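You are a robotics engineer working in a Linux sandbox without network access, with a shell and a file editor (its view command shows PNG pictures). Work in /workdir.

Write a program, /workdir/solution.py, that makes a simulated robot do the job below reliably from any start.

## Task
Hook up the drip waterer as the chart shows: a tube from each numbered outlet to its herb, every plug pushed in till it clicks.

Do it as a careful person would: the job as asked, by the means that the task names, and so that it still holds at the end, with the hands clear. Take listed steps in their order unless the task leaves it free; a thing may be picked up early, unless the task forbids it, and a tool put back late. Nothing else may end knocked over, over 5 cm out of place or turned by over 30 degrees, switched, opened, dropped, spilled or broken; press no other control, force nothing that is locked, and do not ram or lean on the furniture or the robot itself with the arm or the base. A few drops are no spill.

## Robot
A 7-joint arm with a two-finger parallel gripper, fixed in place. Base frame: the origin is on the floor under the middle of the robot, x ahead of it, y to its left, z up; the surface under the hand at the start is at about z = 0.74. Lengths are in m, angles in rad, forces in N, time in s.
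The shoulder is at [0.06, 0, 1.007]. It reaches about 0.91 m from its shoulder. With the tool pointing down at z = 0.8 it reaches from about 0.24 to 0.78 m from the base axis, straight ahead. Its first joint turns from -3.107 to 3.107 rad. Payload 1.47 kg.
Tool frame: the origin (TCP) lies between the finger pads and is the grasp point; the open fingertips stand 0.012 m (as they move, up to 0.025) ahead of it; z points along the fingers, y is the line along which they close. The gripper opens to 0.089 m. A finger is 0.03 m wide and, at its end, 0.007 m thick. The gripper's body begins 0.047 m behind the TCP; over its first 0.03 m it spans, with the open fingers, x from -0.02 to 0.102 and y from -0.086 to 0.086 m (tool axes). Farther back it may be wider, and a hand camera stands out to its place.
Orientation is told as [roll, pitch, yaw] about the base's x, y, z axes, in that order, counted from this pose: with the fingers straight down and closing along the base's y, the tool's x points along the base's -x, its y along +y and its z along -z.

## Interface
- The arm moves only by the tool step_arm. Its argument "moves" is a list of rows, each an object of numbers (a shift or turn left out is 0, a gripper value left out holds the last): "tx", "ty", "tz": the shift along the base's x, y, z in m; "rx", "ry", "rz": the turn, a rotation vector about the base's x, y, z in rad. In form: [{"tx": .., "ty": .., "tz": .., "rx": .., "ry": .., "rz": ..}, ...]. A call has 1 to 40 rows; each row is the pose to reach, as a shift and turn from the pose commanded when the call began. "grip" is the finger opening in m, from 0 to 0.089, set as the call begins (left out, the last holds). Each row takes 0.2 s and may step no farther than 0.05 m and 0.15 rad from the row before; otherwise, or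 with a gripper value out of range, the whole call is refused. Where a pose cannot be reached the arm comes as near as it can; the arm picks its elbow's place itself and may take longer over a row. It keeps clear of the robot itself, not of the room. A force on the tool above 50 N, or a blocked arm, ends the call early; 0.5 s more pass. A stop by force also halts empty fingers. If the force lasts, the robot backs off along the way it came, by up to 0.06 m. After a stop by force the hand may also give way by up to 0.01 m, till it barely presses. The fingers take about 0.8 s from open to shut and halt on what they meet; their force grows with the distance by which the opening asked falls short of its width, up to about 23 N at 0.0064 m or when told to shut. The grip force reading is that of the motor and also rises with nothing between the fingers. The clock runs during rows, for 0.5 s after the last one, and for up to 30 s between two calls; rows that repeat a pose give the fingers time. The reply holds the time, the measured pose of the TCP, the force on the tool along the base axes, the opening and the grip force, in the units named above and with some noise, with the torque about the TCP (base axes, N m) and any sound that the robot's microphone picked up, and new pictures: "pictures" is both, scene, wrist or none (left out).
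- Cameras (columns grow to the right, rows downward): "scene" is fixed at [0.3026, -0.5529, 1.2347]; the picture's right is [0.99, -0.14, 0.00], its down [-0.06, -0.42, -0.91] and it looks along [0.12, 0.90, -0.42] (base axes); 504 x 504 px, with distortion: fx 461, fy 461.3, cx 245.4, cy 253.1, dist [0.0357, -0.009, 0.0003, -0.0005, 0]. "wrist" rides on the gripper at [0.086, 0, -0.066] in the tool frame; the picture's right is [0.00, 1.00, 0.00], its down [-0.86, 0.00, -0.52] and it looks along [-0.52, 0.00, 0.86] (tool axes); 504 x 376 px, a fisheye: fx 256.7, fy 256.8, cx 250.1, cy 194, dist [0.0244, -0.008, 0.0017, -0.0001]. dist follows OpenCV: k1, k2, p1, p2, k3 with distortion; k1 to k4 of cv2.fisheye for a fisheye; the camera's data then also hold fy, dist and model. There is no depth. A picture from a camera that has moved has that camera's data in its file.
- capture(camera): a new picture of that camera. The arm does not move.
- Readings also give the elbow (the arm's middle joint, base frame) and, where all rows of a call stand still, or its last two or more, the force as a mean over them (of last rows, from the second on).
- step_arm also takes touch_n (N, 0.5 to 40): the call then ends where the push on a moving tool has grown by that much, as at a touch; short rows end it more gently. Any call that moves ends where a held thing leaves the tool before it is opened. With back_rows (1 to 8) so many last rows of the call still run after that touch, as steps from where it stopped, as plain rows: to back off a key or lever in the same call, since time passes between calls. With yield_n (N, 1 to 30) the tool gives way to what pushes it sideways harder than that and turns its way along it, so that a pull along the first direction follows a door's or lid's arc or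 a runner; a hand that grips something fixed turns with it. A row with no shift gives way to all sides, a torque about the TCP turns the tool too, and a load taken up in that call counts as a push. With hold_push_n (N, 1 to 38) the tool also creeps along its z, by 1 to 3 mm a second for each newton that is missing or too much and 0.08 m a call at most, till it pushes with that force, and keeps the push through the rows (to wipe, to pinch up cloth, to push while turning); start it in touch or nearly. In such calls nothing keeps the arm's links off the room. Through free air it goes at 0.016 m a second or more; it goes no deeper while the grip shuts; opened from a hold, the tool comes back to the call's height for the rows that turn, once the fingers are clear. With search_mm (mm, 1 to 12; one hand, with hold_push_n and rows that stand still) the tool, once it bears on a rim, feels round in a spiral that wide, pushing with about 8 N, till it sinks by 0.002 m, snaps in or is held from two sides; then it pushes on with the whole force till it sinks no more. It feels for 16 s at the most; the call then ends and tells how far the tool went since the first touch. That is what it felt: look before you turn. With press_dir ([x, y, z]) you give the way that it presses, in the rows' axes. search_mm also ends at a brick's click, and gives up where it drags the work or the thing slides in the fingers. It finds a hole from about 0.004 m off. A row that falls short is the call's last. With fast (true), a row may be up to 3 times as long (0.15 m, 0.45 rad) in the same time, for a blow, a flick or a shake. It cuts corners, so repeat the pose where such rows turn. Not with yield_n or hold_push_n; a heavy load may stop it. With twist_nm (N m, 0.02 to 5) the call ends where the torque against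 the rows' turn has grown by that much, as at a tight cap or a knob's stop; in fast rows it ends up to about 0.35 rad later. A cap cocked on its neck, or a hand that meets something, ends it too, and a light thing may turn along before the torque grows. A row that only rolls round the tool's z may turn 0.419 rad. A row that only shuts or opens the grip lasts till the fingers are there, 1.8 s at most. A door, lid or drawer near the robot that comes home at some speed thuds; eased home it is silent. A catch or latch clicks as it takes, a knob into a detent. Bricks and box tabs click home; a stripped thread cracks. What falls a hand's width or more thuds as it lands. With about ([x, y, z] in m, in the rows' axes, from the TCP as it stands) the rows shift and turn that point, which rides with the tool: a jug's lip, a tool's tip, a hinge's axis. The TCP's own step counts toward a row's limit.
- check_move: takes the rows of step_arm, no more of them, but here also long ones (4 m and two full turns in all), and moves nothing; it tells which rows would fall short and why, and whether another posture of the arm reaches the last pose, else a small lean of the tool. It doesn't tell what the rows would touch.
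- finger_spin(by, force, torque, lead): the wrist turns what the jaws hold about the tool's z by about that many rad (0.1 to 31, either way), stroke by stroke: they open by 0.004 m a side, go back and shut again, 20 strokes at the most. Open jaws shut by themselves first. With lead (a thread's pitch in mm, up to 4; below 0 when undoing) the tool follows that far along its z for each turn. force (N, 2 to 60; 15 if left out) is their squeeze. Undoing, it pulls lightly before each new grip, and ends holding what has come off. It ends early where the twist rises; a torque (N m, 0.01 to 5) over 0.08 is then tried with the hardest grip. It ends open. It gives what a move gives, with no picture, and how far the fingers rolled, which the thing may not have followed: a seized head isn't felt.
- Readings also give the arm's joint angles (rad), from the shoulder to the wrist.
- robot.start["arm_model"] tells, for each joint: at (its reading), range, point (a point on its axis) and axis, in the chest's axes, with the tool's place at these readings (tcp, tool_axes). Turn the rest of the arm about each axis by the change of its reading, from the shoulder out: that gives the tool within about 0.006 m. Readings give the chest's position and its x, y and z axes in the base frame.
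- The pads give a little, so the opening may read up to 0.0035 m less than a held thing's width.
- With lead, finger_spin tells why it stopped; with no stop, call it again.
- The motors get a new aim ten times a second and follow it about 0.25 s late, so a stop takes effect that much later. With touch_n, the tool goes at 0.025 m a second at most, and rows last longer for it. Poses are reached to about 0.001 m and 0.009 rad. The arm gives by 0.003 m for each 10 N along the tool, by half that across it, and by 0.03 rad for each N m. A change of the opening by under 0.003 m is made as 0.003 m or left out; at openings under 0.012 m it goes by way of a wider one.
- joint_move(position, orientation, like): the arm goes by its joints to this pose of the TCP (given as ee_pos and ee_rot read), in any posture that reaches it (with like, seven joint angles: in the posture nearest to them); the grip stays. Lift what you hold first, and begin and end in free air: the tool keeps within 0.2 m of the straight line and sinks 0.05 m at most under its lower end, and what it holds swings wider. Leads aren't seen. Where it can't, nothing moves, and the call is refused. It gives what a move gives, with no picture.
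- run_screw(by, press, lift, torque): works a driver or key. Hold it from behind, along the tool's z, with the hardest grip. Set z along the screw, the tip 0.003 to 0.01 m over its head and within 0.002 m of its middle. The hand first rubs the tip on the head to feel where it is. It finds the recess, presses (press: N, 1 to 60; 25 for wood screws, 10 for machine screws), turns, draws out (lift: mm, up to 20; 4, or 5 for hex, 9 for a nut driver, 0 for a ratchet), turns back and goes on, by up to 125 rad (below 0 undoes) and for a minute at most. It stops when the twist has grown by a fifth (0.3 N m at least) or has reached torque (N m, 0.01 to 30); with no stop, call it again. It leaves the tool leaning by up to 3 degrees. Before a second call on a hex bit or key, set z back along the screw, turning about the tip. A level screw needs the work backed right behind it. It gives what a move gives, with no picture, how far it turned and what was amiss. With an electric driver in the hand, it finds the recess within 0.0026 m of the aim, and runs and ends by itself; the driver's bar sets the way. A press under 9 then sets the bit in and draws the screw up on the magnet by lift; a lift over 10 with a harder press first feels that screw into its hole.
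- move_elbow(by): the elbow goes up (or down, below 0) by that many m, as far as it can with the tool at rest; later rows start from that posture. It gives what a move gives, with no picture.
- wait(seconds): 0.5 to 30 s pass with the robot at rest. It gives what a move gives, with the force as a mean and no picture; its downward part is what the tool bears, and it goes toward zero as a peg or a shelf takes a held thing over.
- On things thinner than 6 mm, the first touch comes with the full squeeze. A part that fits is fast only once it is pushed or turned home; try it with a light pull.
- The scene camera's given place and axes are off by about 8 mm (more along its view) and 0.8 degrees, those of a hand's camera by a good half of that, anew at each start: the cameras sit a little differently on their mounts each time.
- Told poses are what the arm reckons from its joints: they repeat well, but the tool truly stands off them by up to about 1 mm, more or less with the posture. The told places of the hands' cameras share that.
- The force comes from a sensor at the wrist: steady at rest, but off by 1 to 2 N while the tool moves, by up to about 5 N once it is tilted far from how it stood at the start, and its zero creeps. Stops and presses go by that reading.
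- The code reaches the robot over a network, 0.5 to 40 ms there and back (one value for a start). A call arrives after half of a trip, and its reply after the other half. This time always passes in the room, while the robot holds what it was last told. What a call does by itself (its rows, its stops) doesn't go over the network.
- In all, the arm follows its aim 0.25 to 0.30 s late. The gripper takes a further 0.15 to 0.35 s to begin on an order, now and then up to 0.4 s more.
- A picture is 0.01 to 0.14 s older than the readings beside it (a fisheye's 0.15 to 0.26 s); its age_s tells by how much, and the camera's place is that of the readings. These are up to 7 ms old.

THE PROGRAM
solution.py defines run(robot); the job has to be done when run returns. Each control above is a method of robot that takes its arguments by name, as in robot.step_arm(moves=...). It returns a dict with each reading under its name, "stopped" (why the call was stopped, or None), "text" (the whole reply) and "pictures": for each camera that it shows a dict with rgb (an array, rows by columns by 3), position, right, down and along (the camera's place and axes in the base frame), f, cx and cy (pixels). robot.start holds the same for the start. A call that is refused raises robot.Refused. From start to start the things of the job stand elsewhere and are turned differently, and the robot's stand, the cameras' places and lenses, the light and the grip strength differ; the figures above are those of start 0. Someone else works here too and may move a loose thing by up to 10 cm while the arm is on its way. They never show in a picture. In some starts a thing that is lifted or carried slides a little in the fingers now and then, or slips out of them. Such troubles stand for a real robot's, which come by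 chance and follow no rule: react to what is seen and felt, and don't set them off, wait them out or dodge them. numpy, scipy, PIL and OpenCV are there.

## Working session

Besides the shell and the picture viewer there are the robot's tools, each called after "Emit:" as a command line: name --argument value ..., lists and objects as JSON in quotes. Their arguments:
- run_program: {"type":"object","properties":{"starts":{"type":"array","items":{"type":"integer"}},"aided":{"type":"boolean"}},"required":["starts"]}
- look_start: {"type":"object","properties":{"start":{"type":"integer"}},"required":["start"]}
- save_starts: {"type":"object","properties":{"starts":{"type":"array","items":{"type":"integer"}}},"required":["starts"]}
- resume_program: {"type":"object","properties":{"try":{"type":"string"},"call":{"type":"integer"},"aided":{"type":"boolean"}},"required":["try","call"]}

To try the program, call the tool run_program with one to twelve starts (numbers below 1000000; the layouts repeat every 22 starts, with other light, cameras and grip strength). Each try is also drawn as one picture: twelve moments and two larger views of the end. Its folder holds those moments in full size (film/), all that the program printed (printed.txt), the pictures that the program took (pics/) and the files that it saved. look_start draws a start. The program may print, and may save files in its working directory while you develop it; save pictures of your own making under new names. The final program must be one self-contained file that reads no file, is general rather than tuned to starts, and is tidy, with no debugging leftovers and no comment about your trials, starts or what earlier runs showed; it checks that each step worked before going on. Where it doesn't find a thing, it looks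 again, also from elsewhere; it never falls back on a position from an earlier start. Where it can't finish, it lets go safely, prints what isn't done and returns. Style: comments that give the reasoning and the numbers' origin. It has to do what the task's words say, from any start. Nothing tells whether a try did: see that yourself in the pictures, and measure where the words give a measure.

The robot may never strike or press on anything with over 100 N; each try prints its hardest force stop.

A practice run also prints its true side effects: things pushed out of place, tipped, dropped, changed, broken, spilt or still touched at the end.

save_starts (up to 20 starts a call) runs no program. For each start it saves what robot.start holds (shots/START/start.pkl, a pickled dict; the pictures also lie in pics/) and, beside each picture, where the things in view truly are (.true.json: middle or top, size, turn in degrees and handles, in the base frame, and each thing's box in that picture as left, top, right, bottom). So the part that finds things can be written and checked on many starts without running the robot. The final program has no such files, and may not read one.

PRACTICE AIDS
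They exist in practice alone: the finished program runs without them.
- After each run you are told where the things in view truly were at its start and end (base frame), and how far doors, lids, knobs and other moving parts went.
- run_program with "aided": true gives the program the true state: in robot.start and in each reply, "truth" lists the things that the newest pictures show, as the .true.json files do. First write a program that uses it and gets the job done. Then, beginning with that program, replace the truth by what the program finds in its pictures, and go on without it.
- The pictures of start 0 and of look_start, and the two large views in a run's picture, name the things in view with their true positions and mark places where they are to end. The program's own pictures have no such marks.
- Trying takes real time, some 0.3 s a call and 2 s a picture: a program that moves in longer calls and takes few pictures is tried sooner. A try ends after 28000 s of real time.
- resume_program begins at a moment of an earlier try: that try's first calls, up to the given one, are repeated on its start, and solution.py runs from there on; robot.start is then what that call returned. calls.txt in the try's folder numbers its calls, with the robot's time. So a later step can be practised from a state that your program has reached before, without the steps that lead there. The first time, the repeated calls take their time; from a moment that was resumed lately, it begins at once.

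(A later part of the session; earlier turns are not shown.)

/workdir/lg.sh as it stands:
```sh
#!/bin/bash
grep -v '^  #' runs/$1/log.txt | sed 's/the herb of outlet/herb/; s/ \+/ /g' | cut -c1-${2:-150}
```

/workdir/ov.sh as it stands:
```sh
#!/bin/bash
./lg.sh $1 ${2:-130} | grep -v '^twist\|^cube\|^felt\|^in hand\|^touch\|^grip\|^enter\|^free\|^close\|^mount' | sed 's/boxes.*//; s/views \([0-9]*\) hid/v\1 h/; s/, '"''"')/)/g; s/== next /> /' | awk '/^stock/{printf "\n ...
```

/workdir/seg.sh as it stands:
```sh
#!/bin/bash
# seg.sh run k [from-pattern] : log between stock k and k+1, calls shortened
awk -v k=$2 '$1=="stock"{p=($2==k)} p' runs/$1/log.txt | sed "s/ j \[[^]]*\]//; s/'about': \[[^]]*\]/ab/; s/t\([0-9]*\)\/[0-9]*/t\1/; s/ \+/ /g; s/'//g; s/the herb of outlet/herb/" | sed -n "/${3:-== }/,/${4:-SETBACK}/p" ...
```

Emit:
run_program --starts '[48,49,50,51,52,53,54,59,61,65]' --aided true

```text
start 48: the program ran to its end; ended at 1134 s after 306 calls; force stops 0; side effects: none; picture: runs/038_start48/film.png
truly, at the start (base frame, m): drip tube middle [0.435, 0.11, 0.743]; tube plug middle [0.399, 0.402, 0.747], turned -5.0 degrees; tube plug middle [0.469, -0.183, 0.747], turned -7.0 degrees; drip tube middle [0.437, 0.295, 0.745]; tube plug middle [0.421, 0.59, 0.747], turned 5.0 degrees; tube plug middle [0.373, 0.012, 0.748], turned 158.0 degrees; drip tube middle [0.489, 0.096, 0.743]; tube plug middle [0.47, 0.394, 0.747], turned 3.0 degrees; tube plug middle [0.508, -0.202, 0.747], turned -176.0 degrees; drip tube middle [0.518, 0.263, 0.743]; tube plug middle [0.519, 0.561, 0.747], turned -1.0 degrees; tube plug middle [0.516, -0.036, 0.747], turned -180.0 degrees; drip tube middle [0.56, 0.276, 0.743]; tube plug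 middle [0.554, 0.574, 0.747], turned 1.0 degrees; tube plug middle [0.566, -0.023, 0.747], turned -178.0 degrees
truly, at the end (base frame, m): drip tube middle [0.475, 0.391, 0.771]; tube plug middle [0.637, 0.44, 0.802], turned 100.0 degrees; tube plug middle [0.61, 0.327, 0.802], turned 89.0 degrees; drip tube middle [0.452, 0.114, 0.77]; tube plug middle [0.604, 0.168, 0.802], turned -91.0 degrees; tube plug middle [0.598, 0.049, 0.802], turned -96.0 degrees; drip tube middle [0.484, 0.042, 0.77]; tube plug middle [0.605, 0.208, 0.801], turned -89.0 degrees; tube plug middle [0.591, -0.17, 0.802], turned -98.0 degrees; drip tube middle [0.474, 0.121, 0.767]; tube plug middle [0.609, 0.287, 0.802], turned -89.0 degrees; tube plug middle [0.593, -0.06, 0.801], turned -101.0 degrees; drip tube middle [0.494, 0.361, 0.769]; tube plug middle [0.611, 0.556, 0.801], turned 102.0 degrees; tube plug middle [0.607, 0.247, 0.802], turned 87.0 degrees; long herb box middle [0.683, -0.064, 0.826], turned -92.0 degrees
All five tubes are plugged in as the chart shows.

start 49: the program ran to its end; ended at 1580 s after 498 calls; force stops 0; side effects: none; picture: runs/038_start49/film.png
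truly, at the start (base frame, m): drip tube middle [0.34, 0.399, 0.745]; tube plug middle [0.415, 0.686, 0.747], turned -11.0 degrees; tube plug middle [0.306, 0.108, 0.747], turned -172.0 degrees; drip tube middle [0.354, 0.381, 0.743]; tube plug middle [0.354, 0.678, 0.747], turned -7.0 degrees; tube plug middle [0.357, 0.085, 0.747], turned -9.0 degrees; drip tube middle [0.426, 0.162, 0.745]; tube plug middle [0.406, 0.46, 0.748], turned -104.0 degrees; tube plug middle [0.439, -0.136, 0.747], turned 179.0 degrees; drip tube middle [0.4, 0.26, 0.743]; tube plug middle [0.423, 0.557, 0.747], turned -2.0 degrees; tube plug middle [0.385, -0.037, 0.747], turned -176.0 degrees; drip tube middle [0.46, 0.293, 0.743]; tube plug middle [0.461, 0.592, 0.747], turned -1.0 degrees; tube plug middle [0.458, -0.005, 0.747], turned -180.0 degrees; drip waterer middle [0.633, 0.356, 0.816], turned -89.0 degrees
truly, at the end (base frame, m): drip tube middle [0.343, 0.195, 0.77]; tube plug middle [0.455, 0.263, 0.801], turned -88.0 degrees; tube plug middle [0.525, 0.158, 0.802], turned -92.0 degrees; drip tube middle [0.338, 0.501, 0.768]; tube plug middle [0.484, 0.664, 0.802], turned 95.0 degrees; tube plug middle [0.458, 0.343, 0.801], turned 95.0 degrees; drip tube middle [0.368, 0.215, 0.772]; tube plug middle [0.459, 0.383, 0.801], turned -89.0 degrees; tube plug middle [0.525, 0.048, 0.802], turned -98.0 degrees; drip tube middle [0.38, 0.15, 0.775]; tube plug middle [0.456, 0.303, 0.802], turned -91.0 degrees; tube plug middle [0.522, -0.061, 0.802], turned -97.0 degrees; drip tube middle [0.362, 0.418, 0.774]; tube plug middle [0.498, 0.544, 0.802], turned 88.0 degrees; tube plug middle [0.46, 0.422, 0.802], turned -84.0 degrees; long herb box middle [0.613, 0.047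, 0.826], turned -91.0 degrees
All five tubes are plugged in as the chart shows.

start 50: the program ran to its end; ended at 1656 s after 518 calls; force stops 2, the hardest at 50 N; side effects: none; picture: runs/038_start50/film.png
truly, at the start (base frame, m): drip tube middle [0.401, 0.183, 0.745]; tube plug middle [0.417, 0.481, 0.747], turned 179.0 degrees; tube plug middle [0.388, -0.114, 0.747], turned 3.0 degrees; drip tube middle [0.265, 0.253, 0.743]; tube plug middle [0.252, 0.551, 0.747], turned 2.0 degrees; tube plug middle [0.278, -0.045, 0.747], turned -177.0 degrees; drip tube middle [0.344, 0.344, 0.745]; tube plug middle [0.346, 0.642, 0.747], turned 3.0 degrees; tube plug middle [0.341, 0.046, 0.747], turned -177.0 degrees; drip tube middle [0.345, 0.342, 0.744]; tube plug middle [0.305, 0.638, 0.747], turned 54.0 degrees; tube plug middle [0.393, 0.048, 0.748], turned -11.0 degrees; drip tube middle [0.397, 0.255, 0.743]; tube plug middle [0.364, 0.551, 0.747], turned 1.0 degrees; tube plug middle [0.438, -0.04, 0.747], turned -174.0 degrees; long herb box middle [0.582, -0.011, 0.826], turned -87.0 degrees
truly, at the end (base frame, m): drip tube middle [0.341, 0.252, 0.765]; tube plug middle [0.431, 0.432, 0.802], turned 42.0 degrees; tube plug middle [0.452, 0.039, 0.802], turned 91.0 degrees; drip tube middle [0.278, 0.279, 0.77]; tube plug middle [0.366, 0.332, 0.801], turned -115.0 degrees; tube plug middle [0.459, 0.149, 0.801], turned -108.0 degrees; drip tube middle [0.291, 0.518, 0.769]; tube plug middle [0.459, 0.589, 0.802], turned -63.0 degrees; tube plug middle [0.409, 0.399, 0.802], turned -126.0 degrees; drip tube middle [0.349, 0.525, 0.769]; tube plug middle [0.505, 0.479, 0.801], turned 86.0 degrees; tube plug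 middle [0.452, 0.466, 0.802], turned -120.0 degrees; drip tube middle [0.331, 0.161, 0.769]; tube plug middle [0.388, 0.365, 0.802], turned -120.0 degrees; tube plug middle [0.444, -0.07, 0.802], turned -100.0 degrees; long herb box middle [0.541, 0.033, 0.826], turned -94.0 degrees
All five tubes are plugged in as the chart shows.

start 51: the program ran to its end; ended at 1153 s after 315 calls; force stops 0; side effects: none; picture: runs/038_start51/film.png
truly, at the start (base frame, m): drip tube middle [0.348, 0.209, 0.743]; tube plug middle [0.355, 0.508, 0.747], turned -2.0 degrees; tube plug middle [0.342, -0.089, 0.747], turned 179.0 degrees; drip tube middle [0.419, 0.278, 0.745]; tube plug middle [0.425, 0.576, 0.747], turned -176.0 degrees; tube plug middle [0.415, -0.02, 0.747], turned 3.0 degrees; drip tube middle [0.425, 0.301, 0.743]; tube plug middle [0.391, 0.598, 0.747], turned 2.0 degrees; tube plug middle [0.446, 0.005, 0.747], turned 179.0 degrees; drip tube middle [0.47, 0.129, 0.743]; tube plug middle [0.47, 0.428, 0.747], turned 0.0 degrees; tube plug middle [0.47, -0.169, 0.747], turned -180.0 degrees; drip tube middle [0.496, 0.286, 0.743]; tube plug middle [0.48, 0.584, 0.747], turned 3.0 degrees; tube plug middle [0.512, -0.012, 0.747], turned -177.0 degrees
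truly, at the end (base frame, m): drip tube middle [0.441, 0.392, 0.77]; tube plug middle [0.605, 0.435, 0.802], turned 89.0 degrees; tube plug middle [0.574, 0.326, 0.802], turned -97.0 degrees; drip tube middle [0.475, 0.181, 0.78]; tube plug middle [0.562, 0.167, 0.802], turned -96.0 degrees; tube plug middle [0.617, 0.052, 0.802], turned -96.0 degrees; drip tube middle [0.464, 0.351, 0.769]; tube plug middle [0.579, 0.551, 0.802], turned 103.0 degrees; tube plug middle [0.568, 0.246, 0.802], turned 84.0 degrees; drip tube middle [0.472, 0.033, 0.767]; tube plug middle [0.565, 0.207, 0.801], turned -86.0 degrees; tube plug middle [0.608, -0.168, 0.802], turned -101.0 degrees; drip tube middle [0.47, 0.112, 0.765]; tube plug middle [0.572, 0.286, 0.802], turned -91.0 degrees; tube plug middle [0.612, -0.058, 0.802], turned -100.0 degrees; long herb box middle [0.701, -0.062, 0.826], turned -92.0 degrees
All five tubes are plugged in as the chart shows.

start 52: the program ran to its end; ended at 1140 s after 321 calls; force stops 0; side effects: none; picture: runs/038_start52/film.png
truly, at the start (base frame, m): drip tube middle [0.3, 0.075, 0.743]; tube plug middle [0.282, 0.373, 0.747], turned 3.0 degrees; tube plug middle [0.318, -0.223, 0.747], turned -176.0 degrees; drip tube middle [0.337, 0.337, 0.743]; tube plug middle [0.341, 0.635, 0.747], turned -1.0 degrees; tube plug middle [0.333, 0.038, 0.747], turned 180.0 degrees; drip tube middle [0.361, 0.115, 0.743]; tube plug middle [0.376, 0.413, 0.747], turned -6.0 degrees; tube plug middle [0.361, -0.183, 0.747], turned -1.0 degrees; drip tube middle [0.415, 0.184, 0.744]; tube plug middle [0.392, 0.477, 0.747], turned 12.0 degrees; tube plug middle [0.351, -0.1, 0.748], turned -178.0 degrees; drip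 tube middle [0.469, 0.277, 0.743]; tube plug middle [0.489, 0.575, 0.747], turned -4.0 degrees; tube plug middle [0.449, -0.021, 0.747], turned 177.0 degrees
truly, at the end (base frame, m): drip tube middle [0.371, 0.395, 0.77]; tube plug middle [0.528, 0.449, 0.802], turned 90.0 degrees; tube plug middle [0.514, 0.34, 0.801], turned -103.0 degrees; drip tube middle [0.36, 0.126, 0.77]; tube plug middle [0.506, 0.18, 0.802], turned -91.0 degrees; tube plug middle [0.512, 0.067, 0.802], turned -100.0 degrees; drip tube middle [0.382, 0.064, 0.771]; tube plug middle [0.508, 0.221, 0.801], turned -90.0 degrees; tube plug middle [0.485, -0.151, 0.802], turned -103.0 degrees; drip tube middle [0.394, 0.378, 0.769]; tube plug middle [0.515, 0.568, 0.802], turned 96.0 degrees; tube plug middle [0.51, 0.26, 0.802], turned 86.0 degrees; drip tube middle [0.379, 0.14, 0.765]; tube plug middle [0.513, 0.301, 0.802], turned -90.0 degrees; tube plug middle [0.498, -0.042, 0.801], turned -105.0 degrees; short herb box middle [0.61, 0.521, 0.826], turned -83.0 degrees
All five tubes are plugged in as the chart shows.

start 53: the program ran to its end; ended at 1248 s after 341 calls; force stops 0; side effects: none; picture: runs/038_start53/film.png
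truly, at the start (base frame, m): drip tube middle [0.192, -0.218, 0.743]; tube plug middle [0.49, -0.201, 0.747], turned -87.0 degrees; tube plug middle [-0.106, -0.236, 0.747], turned 93.0 degrees; drip tube middle [0.135, -0.229, 0.746]; tube plug middle [0.383, -0.293, 0.753], turned 44.0 degrees; tube plug middle [-0.117, -0.349, 0.747], turned -51.0 degrees; drip tube middle [0.24, -0.31, 0.745]; tube plug middle [0.534, -0.28, 0.747], turned -88.0 degrees; tube plug middle [-0.047, -0.278, 0.753], turned 140.0 degrees; drip tube middle [0.277, -0.286, 0.743]; tube plug middle [0.57, -0.234, 0.747], turned -83.0 degrees; tube plug middle [-0.017, -0.338, 0.747], turned 97.0 degrees; drip tube middle [0.261, -0.377, 0.743]; tube plug middle [0.56, -0.372, 0.747], turned -89.0 degrees; tube plug middle [-0.037, -0.383, 0.747], turned 91.0 degrees; drip waterer middle [0.301, -0.54, 0.816], turned -179.0 degrees
truly, at the end (base frame, m): drip tube middle [0.154, -0.276, 0.769]; tube plug middle [0.219, -0.436, 0.801], turned -172.0 degrees; tube plug middle [0.099, -0.412, 0.802], turned -180.0 degrees; drip tube middle [0.163, -0.316, 0.775]; tube plug middle [0.34, -0.435, 0.801], turned 2.0 degrees; tube plug middle [-0.01, -0.425, 0.802], turned 4.0 degrees; drip tube middle [0.366, -0.318, 0.773]; tube plug middle [0.488, -0.44, 0.801], turned -173.0 degrees; tube plug middle [0.379, -0.434, 0.802], turned 166.0 degrees; drip tube middle [0.098, -0.331, 0.769]; tube plug middle [0.26, -0.436, 0.801], turned -11.0 degrees; tube plug middle [-0.118, -0.437, 0.802], turned 180.0 degrees; drip tube middle [0.406, -0.309, 0.766]; tube plug middle [0.604, -0.41, 0.802], turned 6.0 degrees; tube plug middle [0.299, -0.436, 0.802], turned -167.0 degrees; short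 herb box middle [0.57, -0.51, 0.826], turned -166.0 degrees
All five tubes are plugged in as the chart shows.

start 54: the program ran to its end; ended at 1078 s after 289 calls; force stops 0; side effects: none; picture: runs/038_start54/film.png
truly, at the start (base frame, m): drip tube middle [0.339, 0.174, 0.743]; tube plug middle [0.34, 0.472, 0.747], turned -1.0 degrees; tube plug middle [0.338, -0.125, 0.747], turned -180.0 degrees; drip tube middle [0.41, 0.306, 0.743]; tube plug middle [0.417, 0.605, 0.747], turned -2.0 degrees; tube plug middle [0.402, 0.008, 0.747], turned 179.0 degrees; drip tube middle [0.423, 0.192, 0.743]; tube plug middle [0.429, 0.49, 0.747], turned -2.0 degrees; tube plug middle [0.417, -0.107, 0.747], turned 179.0 degrees; drip tube middle [0.534, 0.11, 0.743]; tube plug middle [0.545, 0.408, 0.747], turned -2.0 degrees; tube plug middle [0.522, -0.188, 0.747], turned 178.0 degrees; drip tube middle [0.505, 0.287, 0.743]; tube plug middle [0.496, 0.585, 0.747], turned 2.0 degrees; tube plug middle [0.498, -0.011, 0.747], turned -6.0 degrees; long herb box middle [0.634, -0.067, 0.826], turned -90.0 degrees
truly, at the end (base frame, m): drip tube middle [0.408, 0.113, 0.77]; tube plug middle [0.569, 0.171, 0.802], turned -85.0 degrees; tube plug middle [0.545, 0.043, 0.802], turned -104.0 degrees; drip tube middle [0.437, 0.39, 0.771]; tube plug middle [0.602, 0.429, 0.802], turned -73.0 degrees; tube plug middle [0.567, 0.33, 0.802], turned -89.0 degrees; drip tube middle [0.443, 0.036, 0.771]; tube plug middle [0.569, 0.211, 0.801], turned -86.0 degrees; tube plug middle [0.544, -0.176, 0.802], turned -99.0 degrees; drip tube middle [0.46, 0.354, 0.769]; tube plug middle [0.58, 0.546, 0.801], turned 100.0 degrees; tube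 plug middle [0.569, 0.25, 0.802], turned 88.0 degrees; drip tube middle [0.432, 0.118, 0.766]; tube plug middle [0.567, 0.29, 0.802], turned -86.0 degrees; tube plug middle [0.544, -0.066, 0.801], turned -106.0 degrees; long herb box middle [0.634, -0.067, 0.826], turned -90.0 degrees
All five tubes are plugged in as the chart shows.

start 59: the program ran to its end; ended at 1143 s after 323 calls; force stops 0; side effects: none; picture: runs/038_start59/film.png
truly, at the start (base frame, m): drip tube middle [0.295, 0.403, 0.743]; tube plug middle [0.294, 0.701, 0.747], turned 0.0 degrees; tube plug middle [0.297, 0.104, 0.747], turned -179.0 degrees; drip tube middle [0.443, 0.475, 0.745]; tube plug middle [0.401, 0.771, 0.748], turned 9.0 degrees; tube plug middle [0.507, 0.186, 0.748], turned -117.0 degrees; drip tube middle [0.373, 0.291, 0.743]; tube plug middle [0.387, 0.589, 0.747], turned -3.0 degrees; tube plug middle [0.359, -0.007, 0.747], turned 178.0 degrees; drip tube middle [0.43, 0.246, 0.743]; tube plug middle [0.422, 0.544, 0.748], turned 2.0 degrees; tube plug middle [0.438, -0.053, 0.747], turned -178.0 degrees; drip tube middle [0.475, 0.304, 0.743]; tube plug middle [0.462, 0.602, 0.747], turned 3.0 degrees; tube plug middle [0.487, 0.006, 0.747], turned -177.0 degrees
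truly, at the end (base frame, m): drip tube middle [0.378, 0.268, 0.77]; tube plug middle [0.506, 0.335, 0.802], turned -91.0 degrees; tube plug middle [0.546, 0.218, 0.801], turned -113.0 degrees; drip tube middle [0.395, 0.284, 0.766]; tube plug middle [0.51, 0.455, 0.802], turned -86.0 degrees; tube plug middle [0.535, 0.109, 0.801], turned -111.0 degrees; drip tube middle [0.4, 0.484, 0.773]; tube plug middle [0.525, 0.608, 0.802], turned 96.0 degrees; tube plug middle [0.511, 0.495, 0.802], turned 91.0 degrees; drip tube middle [0.402, 0.213, 0.77]; tube plug middle [0.507, 0.375, 0.801], turned -85.0 degrees; tube plug middle [0.523, 0.001, 0.802], turned -103.0 degrees; drip tube middle [0.39, 0.532, 0.771]; tube plug middle [0.508, 0.726, 0.802], turned 99.0 degrees; tube plug middle [0.509, 0.414, 0.802], turned 88.0 degrees; short herb box middle [0.604, 0.683, 0.826], turned -82.0 degrees
All five tubes are plugged in as the chart shows.

start 61: the program ran to its end; ended at 1299 s after 363 calls; force stops 0; side effects: none; picture: runs/038_start61/film.png
truly, at the start (base frame, m): drip tube middle [0.268, -0.261, 0.745]; tube plug middle [0.557, -0.189, 0.747], turned -79.0 degrees; tube plug middle [-0.022, -0.331, 0.747], turned 105.0 degrees; drip tube middle [0.486, -0.332, 0.746]; tube plug middle [0.784, -0.336, 0.747], turned -90.0 degrees; tube plug middle [0.19, -0.352, 0.748], turned 112.0 degrees; drip tube middle [0.347, -0.244, 0.743]; tube plug middle [0.643, -0.271, 0.747], turned -91.0 degrees; tube plug middle [0.05, -0.241, 0.747], turned 96.0 degrees; drip tube middle [0.386, -0.374, 0.745]; tube plug middle [0.682, -0.398, 0.747], turned -86.0 degrees; tube plug middle [0.093, -0.322, 0.747], turned 83.0 degrees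; drip tube middle [0.475, -0.341, 0.743]; tube plug middle [0.767, -0.284, 0.747], turned -83.0 degrees; tube plug middle [0.184, -0.404, 0.747], turned -82.0 degrees; drip waterer middle [0.399, -0.52, 0.816], turned -175.0 degrees
truly, at the end (base frame, m): drip tube middle [0.191, -0.32, 0.771]; tube plug middle [0.351, -0.42, 0.801], turned -175.0 degrees; tube plug middle [-0.023, -0.439, 0.802], turned 175.0 degrees; drip tube middle [0.501, -0.295, 0.78]; tube plug middle [0.587, -0.438, 0.802], turned -180.0 degrees; tube plug middle [0.47, -0.41, 0.802], turned -172.0 degrees; drip tube middle [0.24, -0.286, 0.77]; tube plug middle [0.311, -0.424, 0.802], turned -174.0 degrees; tube plug middle [0.196, -0.447, 0.802], turned 169.0 degrees; drip tube middle [0.516, -0.308, 0.769]; tube plug middle [0.707, -0.433, 0.802], turned 3.0 degrees; tube plug middle [0.39, -0.417, 0.803], turned 4.0 degrees; drip tube middle [0.265, -0.303, 0.766]; tube plug middle [0.431, -0.414, 0.802], turned -176.0 degrees; tube plug middle [0.087, -0.442, 0.801], turned 169.0 degrees; short herb box middle [0.653, -0.525, 0.826], turned -178.0 degrees
All five tubes are plugged in as the chart shows.

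start 65: the program ran to its end; ended at 1253 s after 355 calls; force stops 0; side effects: none; picture: runs/038_start65/film.png
truly, at the start (base frame, m): drip tube middle [0.299, 0.206, 0.745]; tube plug middle [0.367, 0.492, 0.75], turned -145.0 degrees; tube plug middle [0.293, -0.09, 0.747], turned -1.0 degrees; drip tube middle [0.263, 0.279, 0.743]; tube plug middle [0.255, 0.577, 0.747], turned -2.0 degrees; tube plug middle [0.274, -0.019, 0.747], turned -179.0 degrees; drip tube middle [0.365, 0.181, 0.744]; tube plug middle [0.343, 0.478, 0.747], turned -175.0 degrees; tube plug middle [0.418, -0.111, 0.747], turned 16.0 degrees; drip tube middle [0.391, 0.257, 0.746]; tube plug middle [0.451, 0.546, 0.748], turned -35.0 degrees; tube plug middle [0.327, -0.03, 0.748], turned 167.0 degrees; drip tube middle [0.406, 0.331, 0.743]; tube plug middle [0.342, 0.62, 0.747], turned 18.0 degrees; tube plug middle [0.423, 0.035, 0.747], turned -178.0 degrees
truly, at the end (base frame, m): drip tube middle [0.331, 0.163, 0.766]; tube plug middle [0.456, 0.337, 0.801], turned 90.0 degrees; tube plug middle [0.45, -0.015, 0.801], turned 92.0 degrees; drip tube middle [0.305, 0.151, 0.77]; tube plug middle [0.463, 0.218, 0.801], turned -78.0 degrees; tube plug middle [0.446, 0.094, 0.802], turned -104.0 degrees; drip tube middle [0.353, 0.098, 0.777]; tube plug middle [0.461, 0.258, 0.801], turned -78.0 degrees; tube plug middle [0.455, -0.124, 0.802], turned -98.0 degrees; drip tube middle [0.349, 0.42, 0.77]; tube plug middle [0.474, 0.609, 0.802], turned 98.0 degrees; tube plug middle [0.458, 0.297, 0.803], turned 97.0 degrees; drip tube middle [0.351, 0.368, 0.771]; tube plug middle [0.484, 0.49, 0.802], turned 77.0 degrees; tube plug middle [0.455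, 0.376, 0.802], turned -80.0 degrees; short herb box middle [0.568, 0.559, 0.826], turned -86.0 degrees
All five tubes are plugged in as the chart shows.
```

```bash
cd /workdir; cp -r src src_038; sort -n /tmp/mem.log | tail -1; for s in 49 50; do echo ==== $s; ./ov.sh 038_start$s 100; grep '^stock' runs/038_start$s/log.txt | sed 's/.*boxes//' | uniq | tr -d ' ' | tr '\n' ' '; echo; done; grep -n 'stopped.*50\|blocked' runs/038_start50/log.txt | cut -c1-260
```

```text
3314
==== 49

1 v11 h 0 | > herb 4 [-0.174 -0.376 0.747] -91 0.0
2 v11 h 0 | > outlet 4 [-0.126 0.1 0.746] 71 1.0 | rearrange 0 [(2.29, 13), (3.28, 47), (3.44, 'top'), (4.04, 9), (4.59, 17), (4.64, 43), (5.87, 'topX' | by tube [-0.159 -0.018 0.743] [-0.1102 -0.1945 0. ] 0.8584 0.0 0.014 | SETBACK a tube could not be gripped
3 v11 h 0 | > outlet 4 [-0.125 0.1 0.746] 71 1.0 | rearrange 1 [(0.52, 'top'), (2.13, 12), (2.97, 'topX'), (3.28, 47), (3.74, 18), (3.99, 9), (4.32, 44 | by top [ 0.022 -0.0286 0. ] -9
4 v6 h 0 | > herb 2 [-0.119 -0.481 0.746] -74 0.0
5 v6 h 0 | > outlet 2 [-0.168 0.13 0.747] 76 1.0 | rearrange 0 [(0.1, 'top'), (1.41, 3), (2.53, 'topX'), (5.08, 11), (5.82, 17), (6.54, 42), (6.56, 37) | by top [ 0.0386 -0.0106 0. ] -13
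6 v6 h 0 | > herb 3 [-0.169 0.335 0.747] 79 0.0
7 v6 h 0 | > outlet 3 [-0.215 -0.186 0.747] -89 1.0 | rearrange 0 [(0.24, 'top'), (1.66, 10), (1.69, 'topX'), (1.76, 6), (2.56, 41), (2.58, 45), (4.03, 37 | by top [0.07 0.0012 0. ] 21 | SETBACK a plug slipped out of the fingers
8 v6 h 0 | > outlet 3 [-0.216 -0.186 0.747] -90 1.0 | rearrange 1 [(0.24, 'top'), (1.68, 10), (1.7, 'topX'), (1.77, 7), (2.58, 41), (2.61, 45), (4.17, 17) | by top [0.07 0.0001 0. ] 21
9 v6 h 0 | > herb 5 [-0.248 -0.222 0.746] -96 0.0
10 v6 h 0 | > outlet 5 [-0.151 0.286 0.748] 63 1.0 | rearrange 0 [(0.79, 6), (0.87, 10), (1.39, 30), (1.41, 31), (1.44, 38), (1.62, 'top'), (3.79, 17), ( | by tube [-0.178 0.222 0.746] [ 0.0558 -0.083 0. ] 0.669 0.0025 0.016
11 v6 h 0 | > outlet 5 [-0.092 0.204 0.746] 46 0.69 | rearrange 0 [(0.52, 'top'), (0.57, 3), (0.66, 10), (0.84, 25), (0.93, 31), (1.05, 38), (2.43, 53), ( | by top [-0.0287 0.0132 0. ] 9
12 v6 h 0 | > herb 1 [-0.066 0.245 0.745] 87 1.0 | rearrange 0 [(1.01, 'top'), (1.03, 10), (1.62, 3), (1.77, 45), (1.84, 17), (2.07, 59), (2.68, 42), ( | by top [-0.0412 -0.0175 0. ] 13
13 v6 h 0 | > outlet 1 [-0.095 -0.304 0.747] -78 1.0 | rearrange 0 [(1.2, 16), (1.21, 17), (1.29, 3), (1.57, 46), (2.02, 52), (2.16, 'top'), (2.33, 37), (2 | by tube [-0.131 -0.159 0.743] [-0.0516 0.1629 0. ] 0.4493 -0.0005 0.021
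14 v6 h 0 | > outlet 1 [-0.12 -0.213 0.745] -62 1.0 | rearrange 0 [(0.68, 'top'), (0.79, 4), (1.39, 10), (1.61, 42), (1.63, 45), (2.2, 'topX'), (3.08, 29) | by top [-0.0163 -0.0322 0. ] -9
15 v6 h 0
[[2,3],[-18,-301],[-24,256]] [[2,2],[-19,-301],[-24,256]] [[2,2],[-18,-301],[-24,256]] [[2,3],[-18,-301],[-23,255]] [[2,4],[-19,-301],[-24,256]] [[2,4],[-18,-301],[-24,255]] [[2,2],[-18,-301],[-24,256]] [[2,3],[-19,-301],[-23,257]] [[3,4],[-18,-301],[-23,256]] [[3,4],[-18,-301],[-24,257]] [[2,4],[-18,-301],[-24,256]] [[3,3],[-18,-301],[-23,257]] [[3,4],[-18,-301],[-23,256]] [[-74,-7],[-18,-301],[-23,257]] [[-69,-4],[-18,-301],[-22,256]] 
==== 50

1 v11 h 0 | WRONG PAIR [[-0.124, 0.346, 0.747], [-0.163, -0.249, 0.747]] | > herb 4 [-0.07 -0.338 0.746] -87 0.0
2 v11 h 0 | WRONG PAIR [[-0.124, 0.346, 0.747], [-0.163, -0.249, 0.747]] | > outlet 4 [-0.11 0.09 0.747] 85 1.0 | rearrange 0 [(0.3, 'top'), (1.93, 'topX'), (4.7, 7), (5.38, 12), (6.75, 23), (6.77, 24), (6.79, 33), | by top [-0.0724 -0.0236 0. ] 21
3 v11 h 0 | > herb 2 [-0.167 -0.245 0.747] -91 0.0 | rearrange 0 [(0.27, 'top'), (1.76, 'topX'), (2.01, 3), (2.94, 59), (3.08, 55), (4.89, 10), (4.91, 51 | by top [-0.01 -0.0001 0. ] -3 | SETBACK a plug could not be gripped anew
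4 v11 h 0 | > herb 3 [-0.121 0.35 0.747] 88 0.0
5 v11 h 0 | > outlet 3 [-0.179 -0.238 0.746] -92 1.0 | rearrange 1 [(0.49, 'top'), (0.9, 3), (1.35, 10), (1.4, 27), (1.46, 23), (1.97, 'topX'), (2.17, 31), | by top [-0.0089 0.0304 0. ] -3
6 v6 h 0 | > herb 2 [-0.117 -0.425 0.746] -84 1.0 | rearrange 0 [(0.24, 'top'), (1.79, 'topX'), (3.54, 59), (3.6, 58), (4.84, 4), (5.05, 50), (5.27, 10) | by top [-0.0496 -0.0064 0. ] -16
7 v6 h 0 | > outlet 2 [-0.104 0.146 0.746] 94 0.0
8 v6 h 0 | > herb 5 [-0.23 -0.33 0.745] -93 0.0
9 v6 h 0 | > outlet 5 [-0.236 0.262 0.747] 88 0.0
10 v6 h 0 | > herb 1 [-0.163 0.339 0.747] 93 0.0
11 v6 h 0 | > outlet 1 [-0.151 -0.261 0.748] -74 1.0 | rearrange 0 [(1.12, 11), (1.18, 17), (1.22, 27), (1.25, 31), (1.3, 'top'), (1.37, 42), (1.43, 45), ( | by tube [-0.185 -0.162 0.743] [-0.0743 0.1043 0. ] 0.7648 0.0 0.0203
12 v6 h 0 | > outlet 1 [-0.208 -0.179 0.744] -68 1.0 | rearrange 0 [(1.25, 7), (1.77, 'top'), (2.09, 41), (2.18, 45), (2.96, 10), (3.27, 'topX'), (3.76, 29 | by tube [-0.239 -0.103 0.743] [0.0245 0.0788 0. ] 0.8199 0.002 0.0178
13 v6 h 0 | > outlet 1 [-0.2 -0.109 0.746] -51 1.0 | rearrange 0 [(1.01, 6), (1.14, 10), (1.36, 'top'), (1.98, 42), (2.0, 45), (2.87, 'topX'), (5.39, 35) | by tube [-0.24 -0.057 0.743] [0.0045 0.0799 0. ] 0.5156 0.001 0.0152
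14 v6 h 0 | > outlet 1 [-0.218 -0.045 0.747] -51 1.0 | rearrange 0 [(1.25, 'top'), (1.65, 4), (2.23, 35), (2.28, 38), (2.72, 45), (2.73, 'topX')] | by top [-0.0198 -0.0549 0. ] -16 | SETBACK a plug could not be gripped anew
15 v6 h 0 | > outlet 1 [-0.214 -0.041 0.746] -48 1.0 | rearrange 1 [(1.23, 'top'), (2.72, 'topX'), (3.11, 35), (3.22, 38), (3.27, 45), (6.18, 3)] | by top [-0.0245 -0.048 0. ] -16 | SETBACK a plug slipped out of the fingers
16 v6 h 0 | > outlet 1 [-0.219 -0.075 0.746] -57 1.0 | rearrange 0 [(1.23, 'top'), (2.72, 'topX'), (3.08, 35), (3.14, 38), (3.32, 45), (5.85, 3)] | by top [-0.0127 -0.0337 0. ] -9
17 v6 h 0
[[-8,1],[-2,-318],[18,234]] [[-8,1],[-2,-318],[17,234]] [[-8,1],[-2,-318],[17,235]] [[-9,0],[-2,-318],[16,235]] [[-8,1],[-2,-318],[17,235]] [[-8,1],[-2,-318],[19,235]] [[-8,1],[-1,-318],[19,235]] [[-8,1],[-2,-318],[18,235]] [[-8,0],[-1,-318],[18,235]] [[-8,0],[-1,-318],[19,235]] [[-25,17],[-2,-318],[19,235]] [[-40,49],[-15,-297],[20,235]] [[-63,91],[-39,-263],[18,235]] [[-63,91],[-39,-263],[19,235]] [[-62,91],[-39,-263],[19,235]] 
```

```bash
cd /workdir; ./ov.sh 038_start50 200; echo; ./seg.sh 038_start50 11 | cut -c1-220 | head -80
```

```text
1 v11 h 0 | WRONG PAIR [[-0.124, 0.346, 0.747], [-0.163, -0.249, 0.747]] | > herb 4 [-0.07 -0.338 0.746] -87 0.0
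2 v11 h 0 | WRONG PAIR [[-0.124, 0.346, 0.747], [-0.163, -0.249, 0.747]] | > outlet 4 [-0.11 0.09 0.747] 85 1.0 | rearrange 0 [(0.3, 'top'), (1.93, 'topX'), (4.7, 7), (5.38, 12), (6.75, 23), (6.77, 24), (6.79, 33), (6.97, 40), (7.07, 45)] | by top [-0.0724 -0.0236 0. ] 21
3 v11 h 0 | > herb 2 [-0.167 -0.245 0.747] -91 0.0 | rearrange 0 [(0.27, 'top'), (1.76, 'topX'), (2.01, 3), (2.94, 59), (3.08, 55), (4.89, 10), (4.91, 51), (5.68, 44), (6.34, 29), (6.53, 17), (6.68, 32)] | by top [-0.01 -0.0001 0. ] -3 | SETBACK a plug could not be gripped anew
4 v11 h 0 | > herb 3 [-0.121 0.35 0.747] 88 0.0
5 v11 h 0 | > outlet 3 [-0.179 -0.238 0.746] -92 1.0 | rearrange 1 [(0.49, 'top'), (0.9, 3), (1.35, 10), (1.4, 27), (1.46, 23), (1.97, 'topX'), (2.17, 31), (3.66, 38), (4.42, 49)] | by top [-0.0089 0.0304 0. ] -3
6 v6 h 0 | > herb 2 [-0.117 -0.425 0.746] -84 1.0 | rearrange 0 [(0.24, 'top'), (1.79, 'topX'), (3.54, 59), (3.6, 58), (4.84, 4), (5.05, 50), (5.27, 10), (5.89, 22), (6.59, 24), (6.78, 36), (6.88, 38)] | by top [-0.0496 -0.0064 0. ] -16
7 v6 h 0 | > outlet 2 [-0.104 0.146 0.746] 94 0.0
8 v6 h 0 | > herb 5 [-0.23 -0.33 0.745] -93 0.0
9 v6 h 0 | > outlet 5 [-0.236 0.262 0.747] 88 0.0
10 v6 h 0 | > herb 1 [-0.163 0.339 0.747] 93 0.0
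11 v6 h 0 | > outlet 1 [-0.151 -0.261 0.748] -74 1.0 | rearrange 0 [(1.12, 11), (1.18, 17), (1.22, 27), (1.25, 31), (1.3, 'top'), (1.37, 42), (1.43, 45), (2.72, 9), (2.83, 'topX')] | by tube [-0.185 -0.162 0.743] [-0.0743 0.1043 0. ] 0.7648 0.0 0.0203
12 v6 h 0 | > outlet 1 [-0.208 -0.179 0.744] -68 1.0 | rearrange 0 [(1.25, 7), (1.77, 'top'), (2.09, 41), (2.18, 45), (2.96, 10), (3.27, 'topX'), (3.76, 29), (5.36, 31)] | by tube [-0.239 -0.103 0.743] [0.0245 0.0788 0. ] 0.8199 0.002 0.0178
13 v6 h 0 | > outlet 1 [-0.2 -0.109 0.746] -51 1.0 | rearrange 0 [(1.01, 6), (1.14, 10), (1.36, 'top'), (1.98, 42), (2.0, 45), (2.87, 'topX'), (5.39, 35)] | by tube [-0.24 -0.057 0.743] [0.0045 0.0799 0. ] 0.5156 0.001 0.0152
14 v6 h 0 | > outlet 1 [-0.218 -0.045 0.747] -51 1.0 | rearrange 0 [(1.25, 'top'), (1.65, 4), (2.23, 35), (2.28, 38), (2.72, 45), (2.73, 'topX')] | by top [-0.0198 -0.0549 0. ] -16 | SETBACK a plug could not be gripped anew
15 v6 h 0 | > outlet 1 [-0.214 -0.041 0.746] -48 1.0 | rearrange 1 [(1.23, 'top'), (2.72, 'topX'), (3.11, 35), (3.22, 38), (3.27, 45), (6.18, 3)] | by top [-0.0245 -0.048 0. ] -16 | SETBACK a plug slipped out of the fingers
16 v6 h 0 | > outlet 1 [-0.219 -0.075 0.746] -57 1.0 | rearrange 0 [(1.23, 'top'), (2.72, 'topX'), (3.08, 35), (3.14, 38), (3.32, 45), (5.85, 3)] | by top [-0.0127 -0.0337 0. ] -9
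17 v6 h 0

== next outlet 1 [-0.151 -0.261 0.748] -74 1.0
rearrange 0 [(1.12, 11), (1.18, 17), (1.22, 27), (1.25, 31), (1.3, top), (1.37, 42), (1.43, 45), (2.72, 9), (2.83, topX)]
 #375 step n20 {grip: 0.089} PIC t1275 [0.3412, 0.0632, 0.8951] F [-1.1, 0.5, -0.6] o 0.0889 
by tube [-0.185 -0.162 0.743] [-0.0743 0.1043 0. ] 0.7648 0.0 0.0203
 #376 step n6 {grip: 0.020316630646198673} t1277 [0.3136, 0.1313, 0.8952] F [-0.9, 0.3, -0.6] o 0.0199 
 #377 step n6 t1279 [0.3151, 0.1311, 0.7776] F [-0.9, 0.3, -0.4] o 0.0199 
 #378 step n11 {touch_n: 3} t1281 [0.3139, 0.1316, 0.7653] F [-0.9, 0.4, -0.1] o 0.0199 stopped in row 10: the force on the t
touch [-0.2 0.4 -0.5] True
 #379 step n1 {grip: 0.0} t1283 [0.3139, 0.1316, 0.7653] F [-1.2, 0.2, -0.2] o 0.0049 
grip 0.0049
 #380 step n3 {touch_n: 8} t1284 [0.3144, 0.1318, 0.7856] F [-1.2, 0.6, -0.7] o 0.0049 
 #381 step n7 {touch_n: 5} t1290 [0.2403, 0.2241, 0.7859] F [0.4, 0.3, -0.3] o 0.0049 stopped in row 7: the force on the tool
 #382 step n2 t1291 [0.2489, 0.2117, 0.7857] F [-1.0, 0.6, -0.9] o 0.0049 
 #383 step n1 {touch_n: 5} t1292 [0.2489, 0.2115, 0.7759] F [-1.2, 0.5, -0.5] o 0.0049 
 #384 step n4 {touch_n: 3} t1293 [0.2492, 0.2116, 0.7684] F [-1.0, 0.3, -0.4] o 0.0049 
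 #385 step n1 {grip: 0.014} t1294 [0.2494, 0.2115, 0.7685] F [-0.2, 0.3, -0.1] o 0.0136 
 #386 step n7 t1296 [0.249, 0.2105, 0.969] F [3.3, 0.1, -4.0] o 0.0136 
 #387 wait n0 {seconds: 3} t1300 [0.2493, 0.2107, 0.9693] F [2.9, 0.5, -4.0] o 0.0136 
 #388 step n17 {grip: 0.089} PIC t1304 [0.4488, -0.079, 1.029] F [-0.7, 0.4, -0.5] o 0.0889 
 #389 step n6 {grip: 0.089} PIC t1306 [0.4146, 0.0581, 1.0032] F [-0.8, 0.3, -0.5] o 0.0889 
 #390 step n8 {grip: 0.089} PIC t1308 [0.4381, 0.2498, 1.0314] F [-1.1, 0.5, -0.5] o 0.0889 
 #391 step n8 {grip: 0.089} PIC t1310 [0.2394, 0.3192, 0.996] F [-1.1, 0.4, 0.0] o 0.0889 
 #392 step n7 {grip: 0.089} PIC t1312 [0.2933, 0.5128, 1.001] F [-1.0, 0.2, -0.1] o 0.0889 
 #393 step n5 {grip: 0.089} PIC t1314 [0.3848, 0.5572, 1.0232] F [-0.9, 0.2, -0.6] o 0.0889 
```

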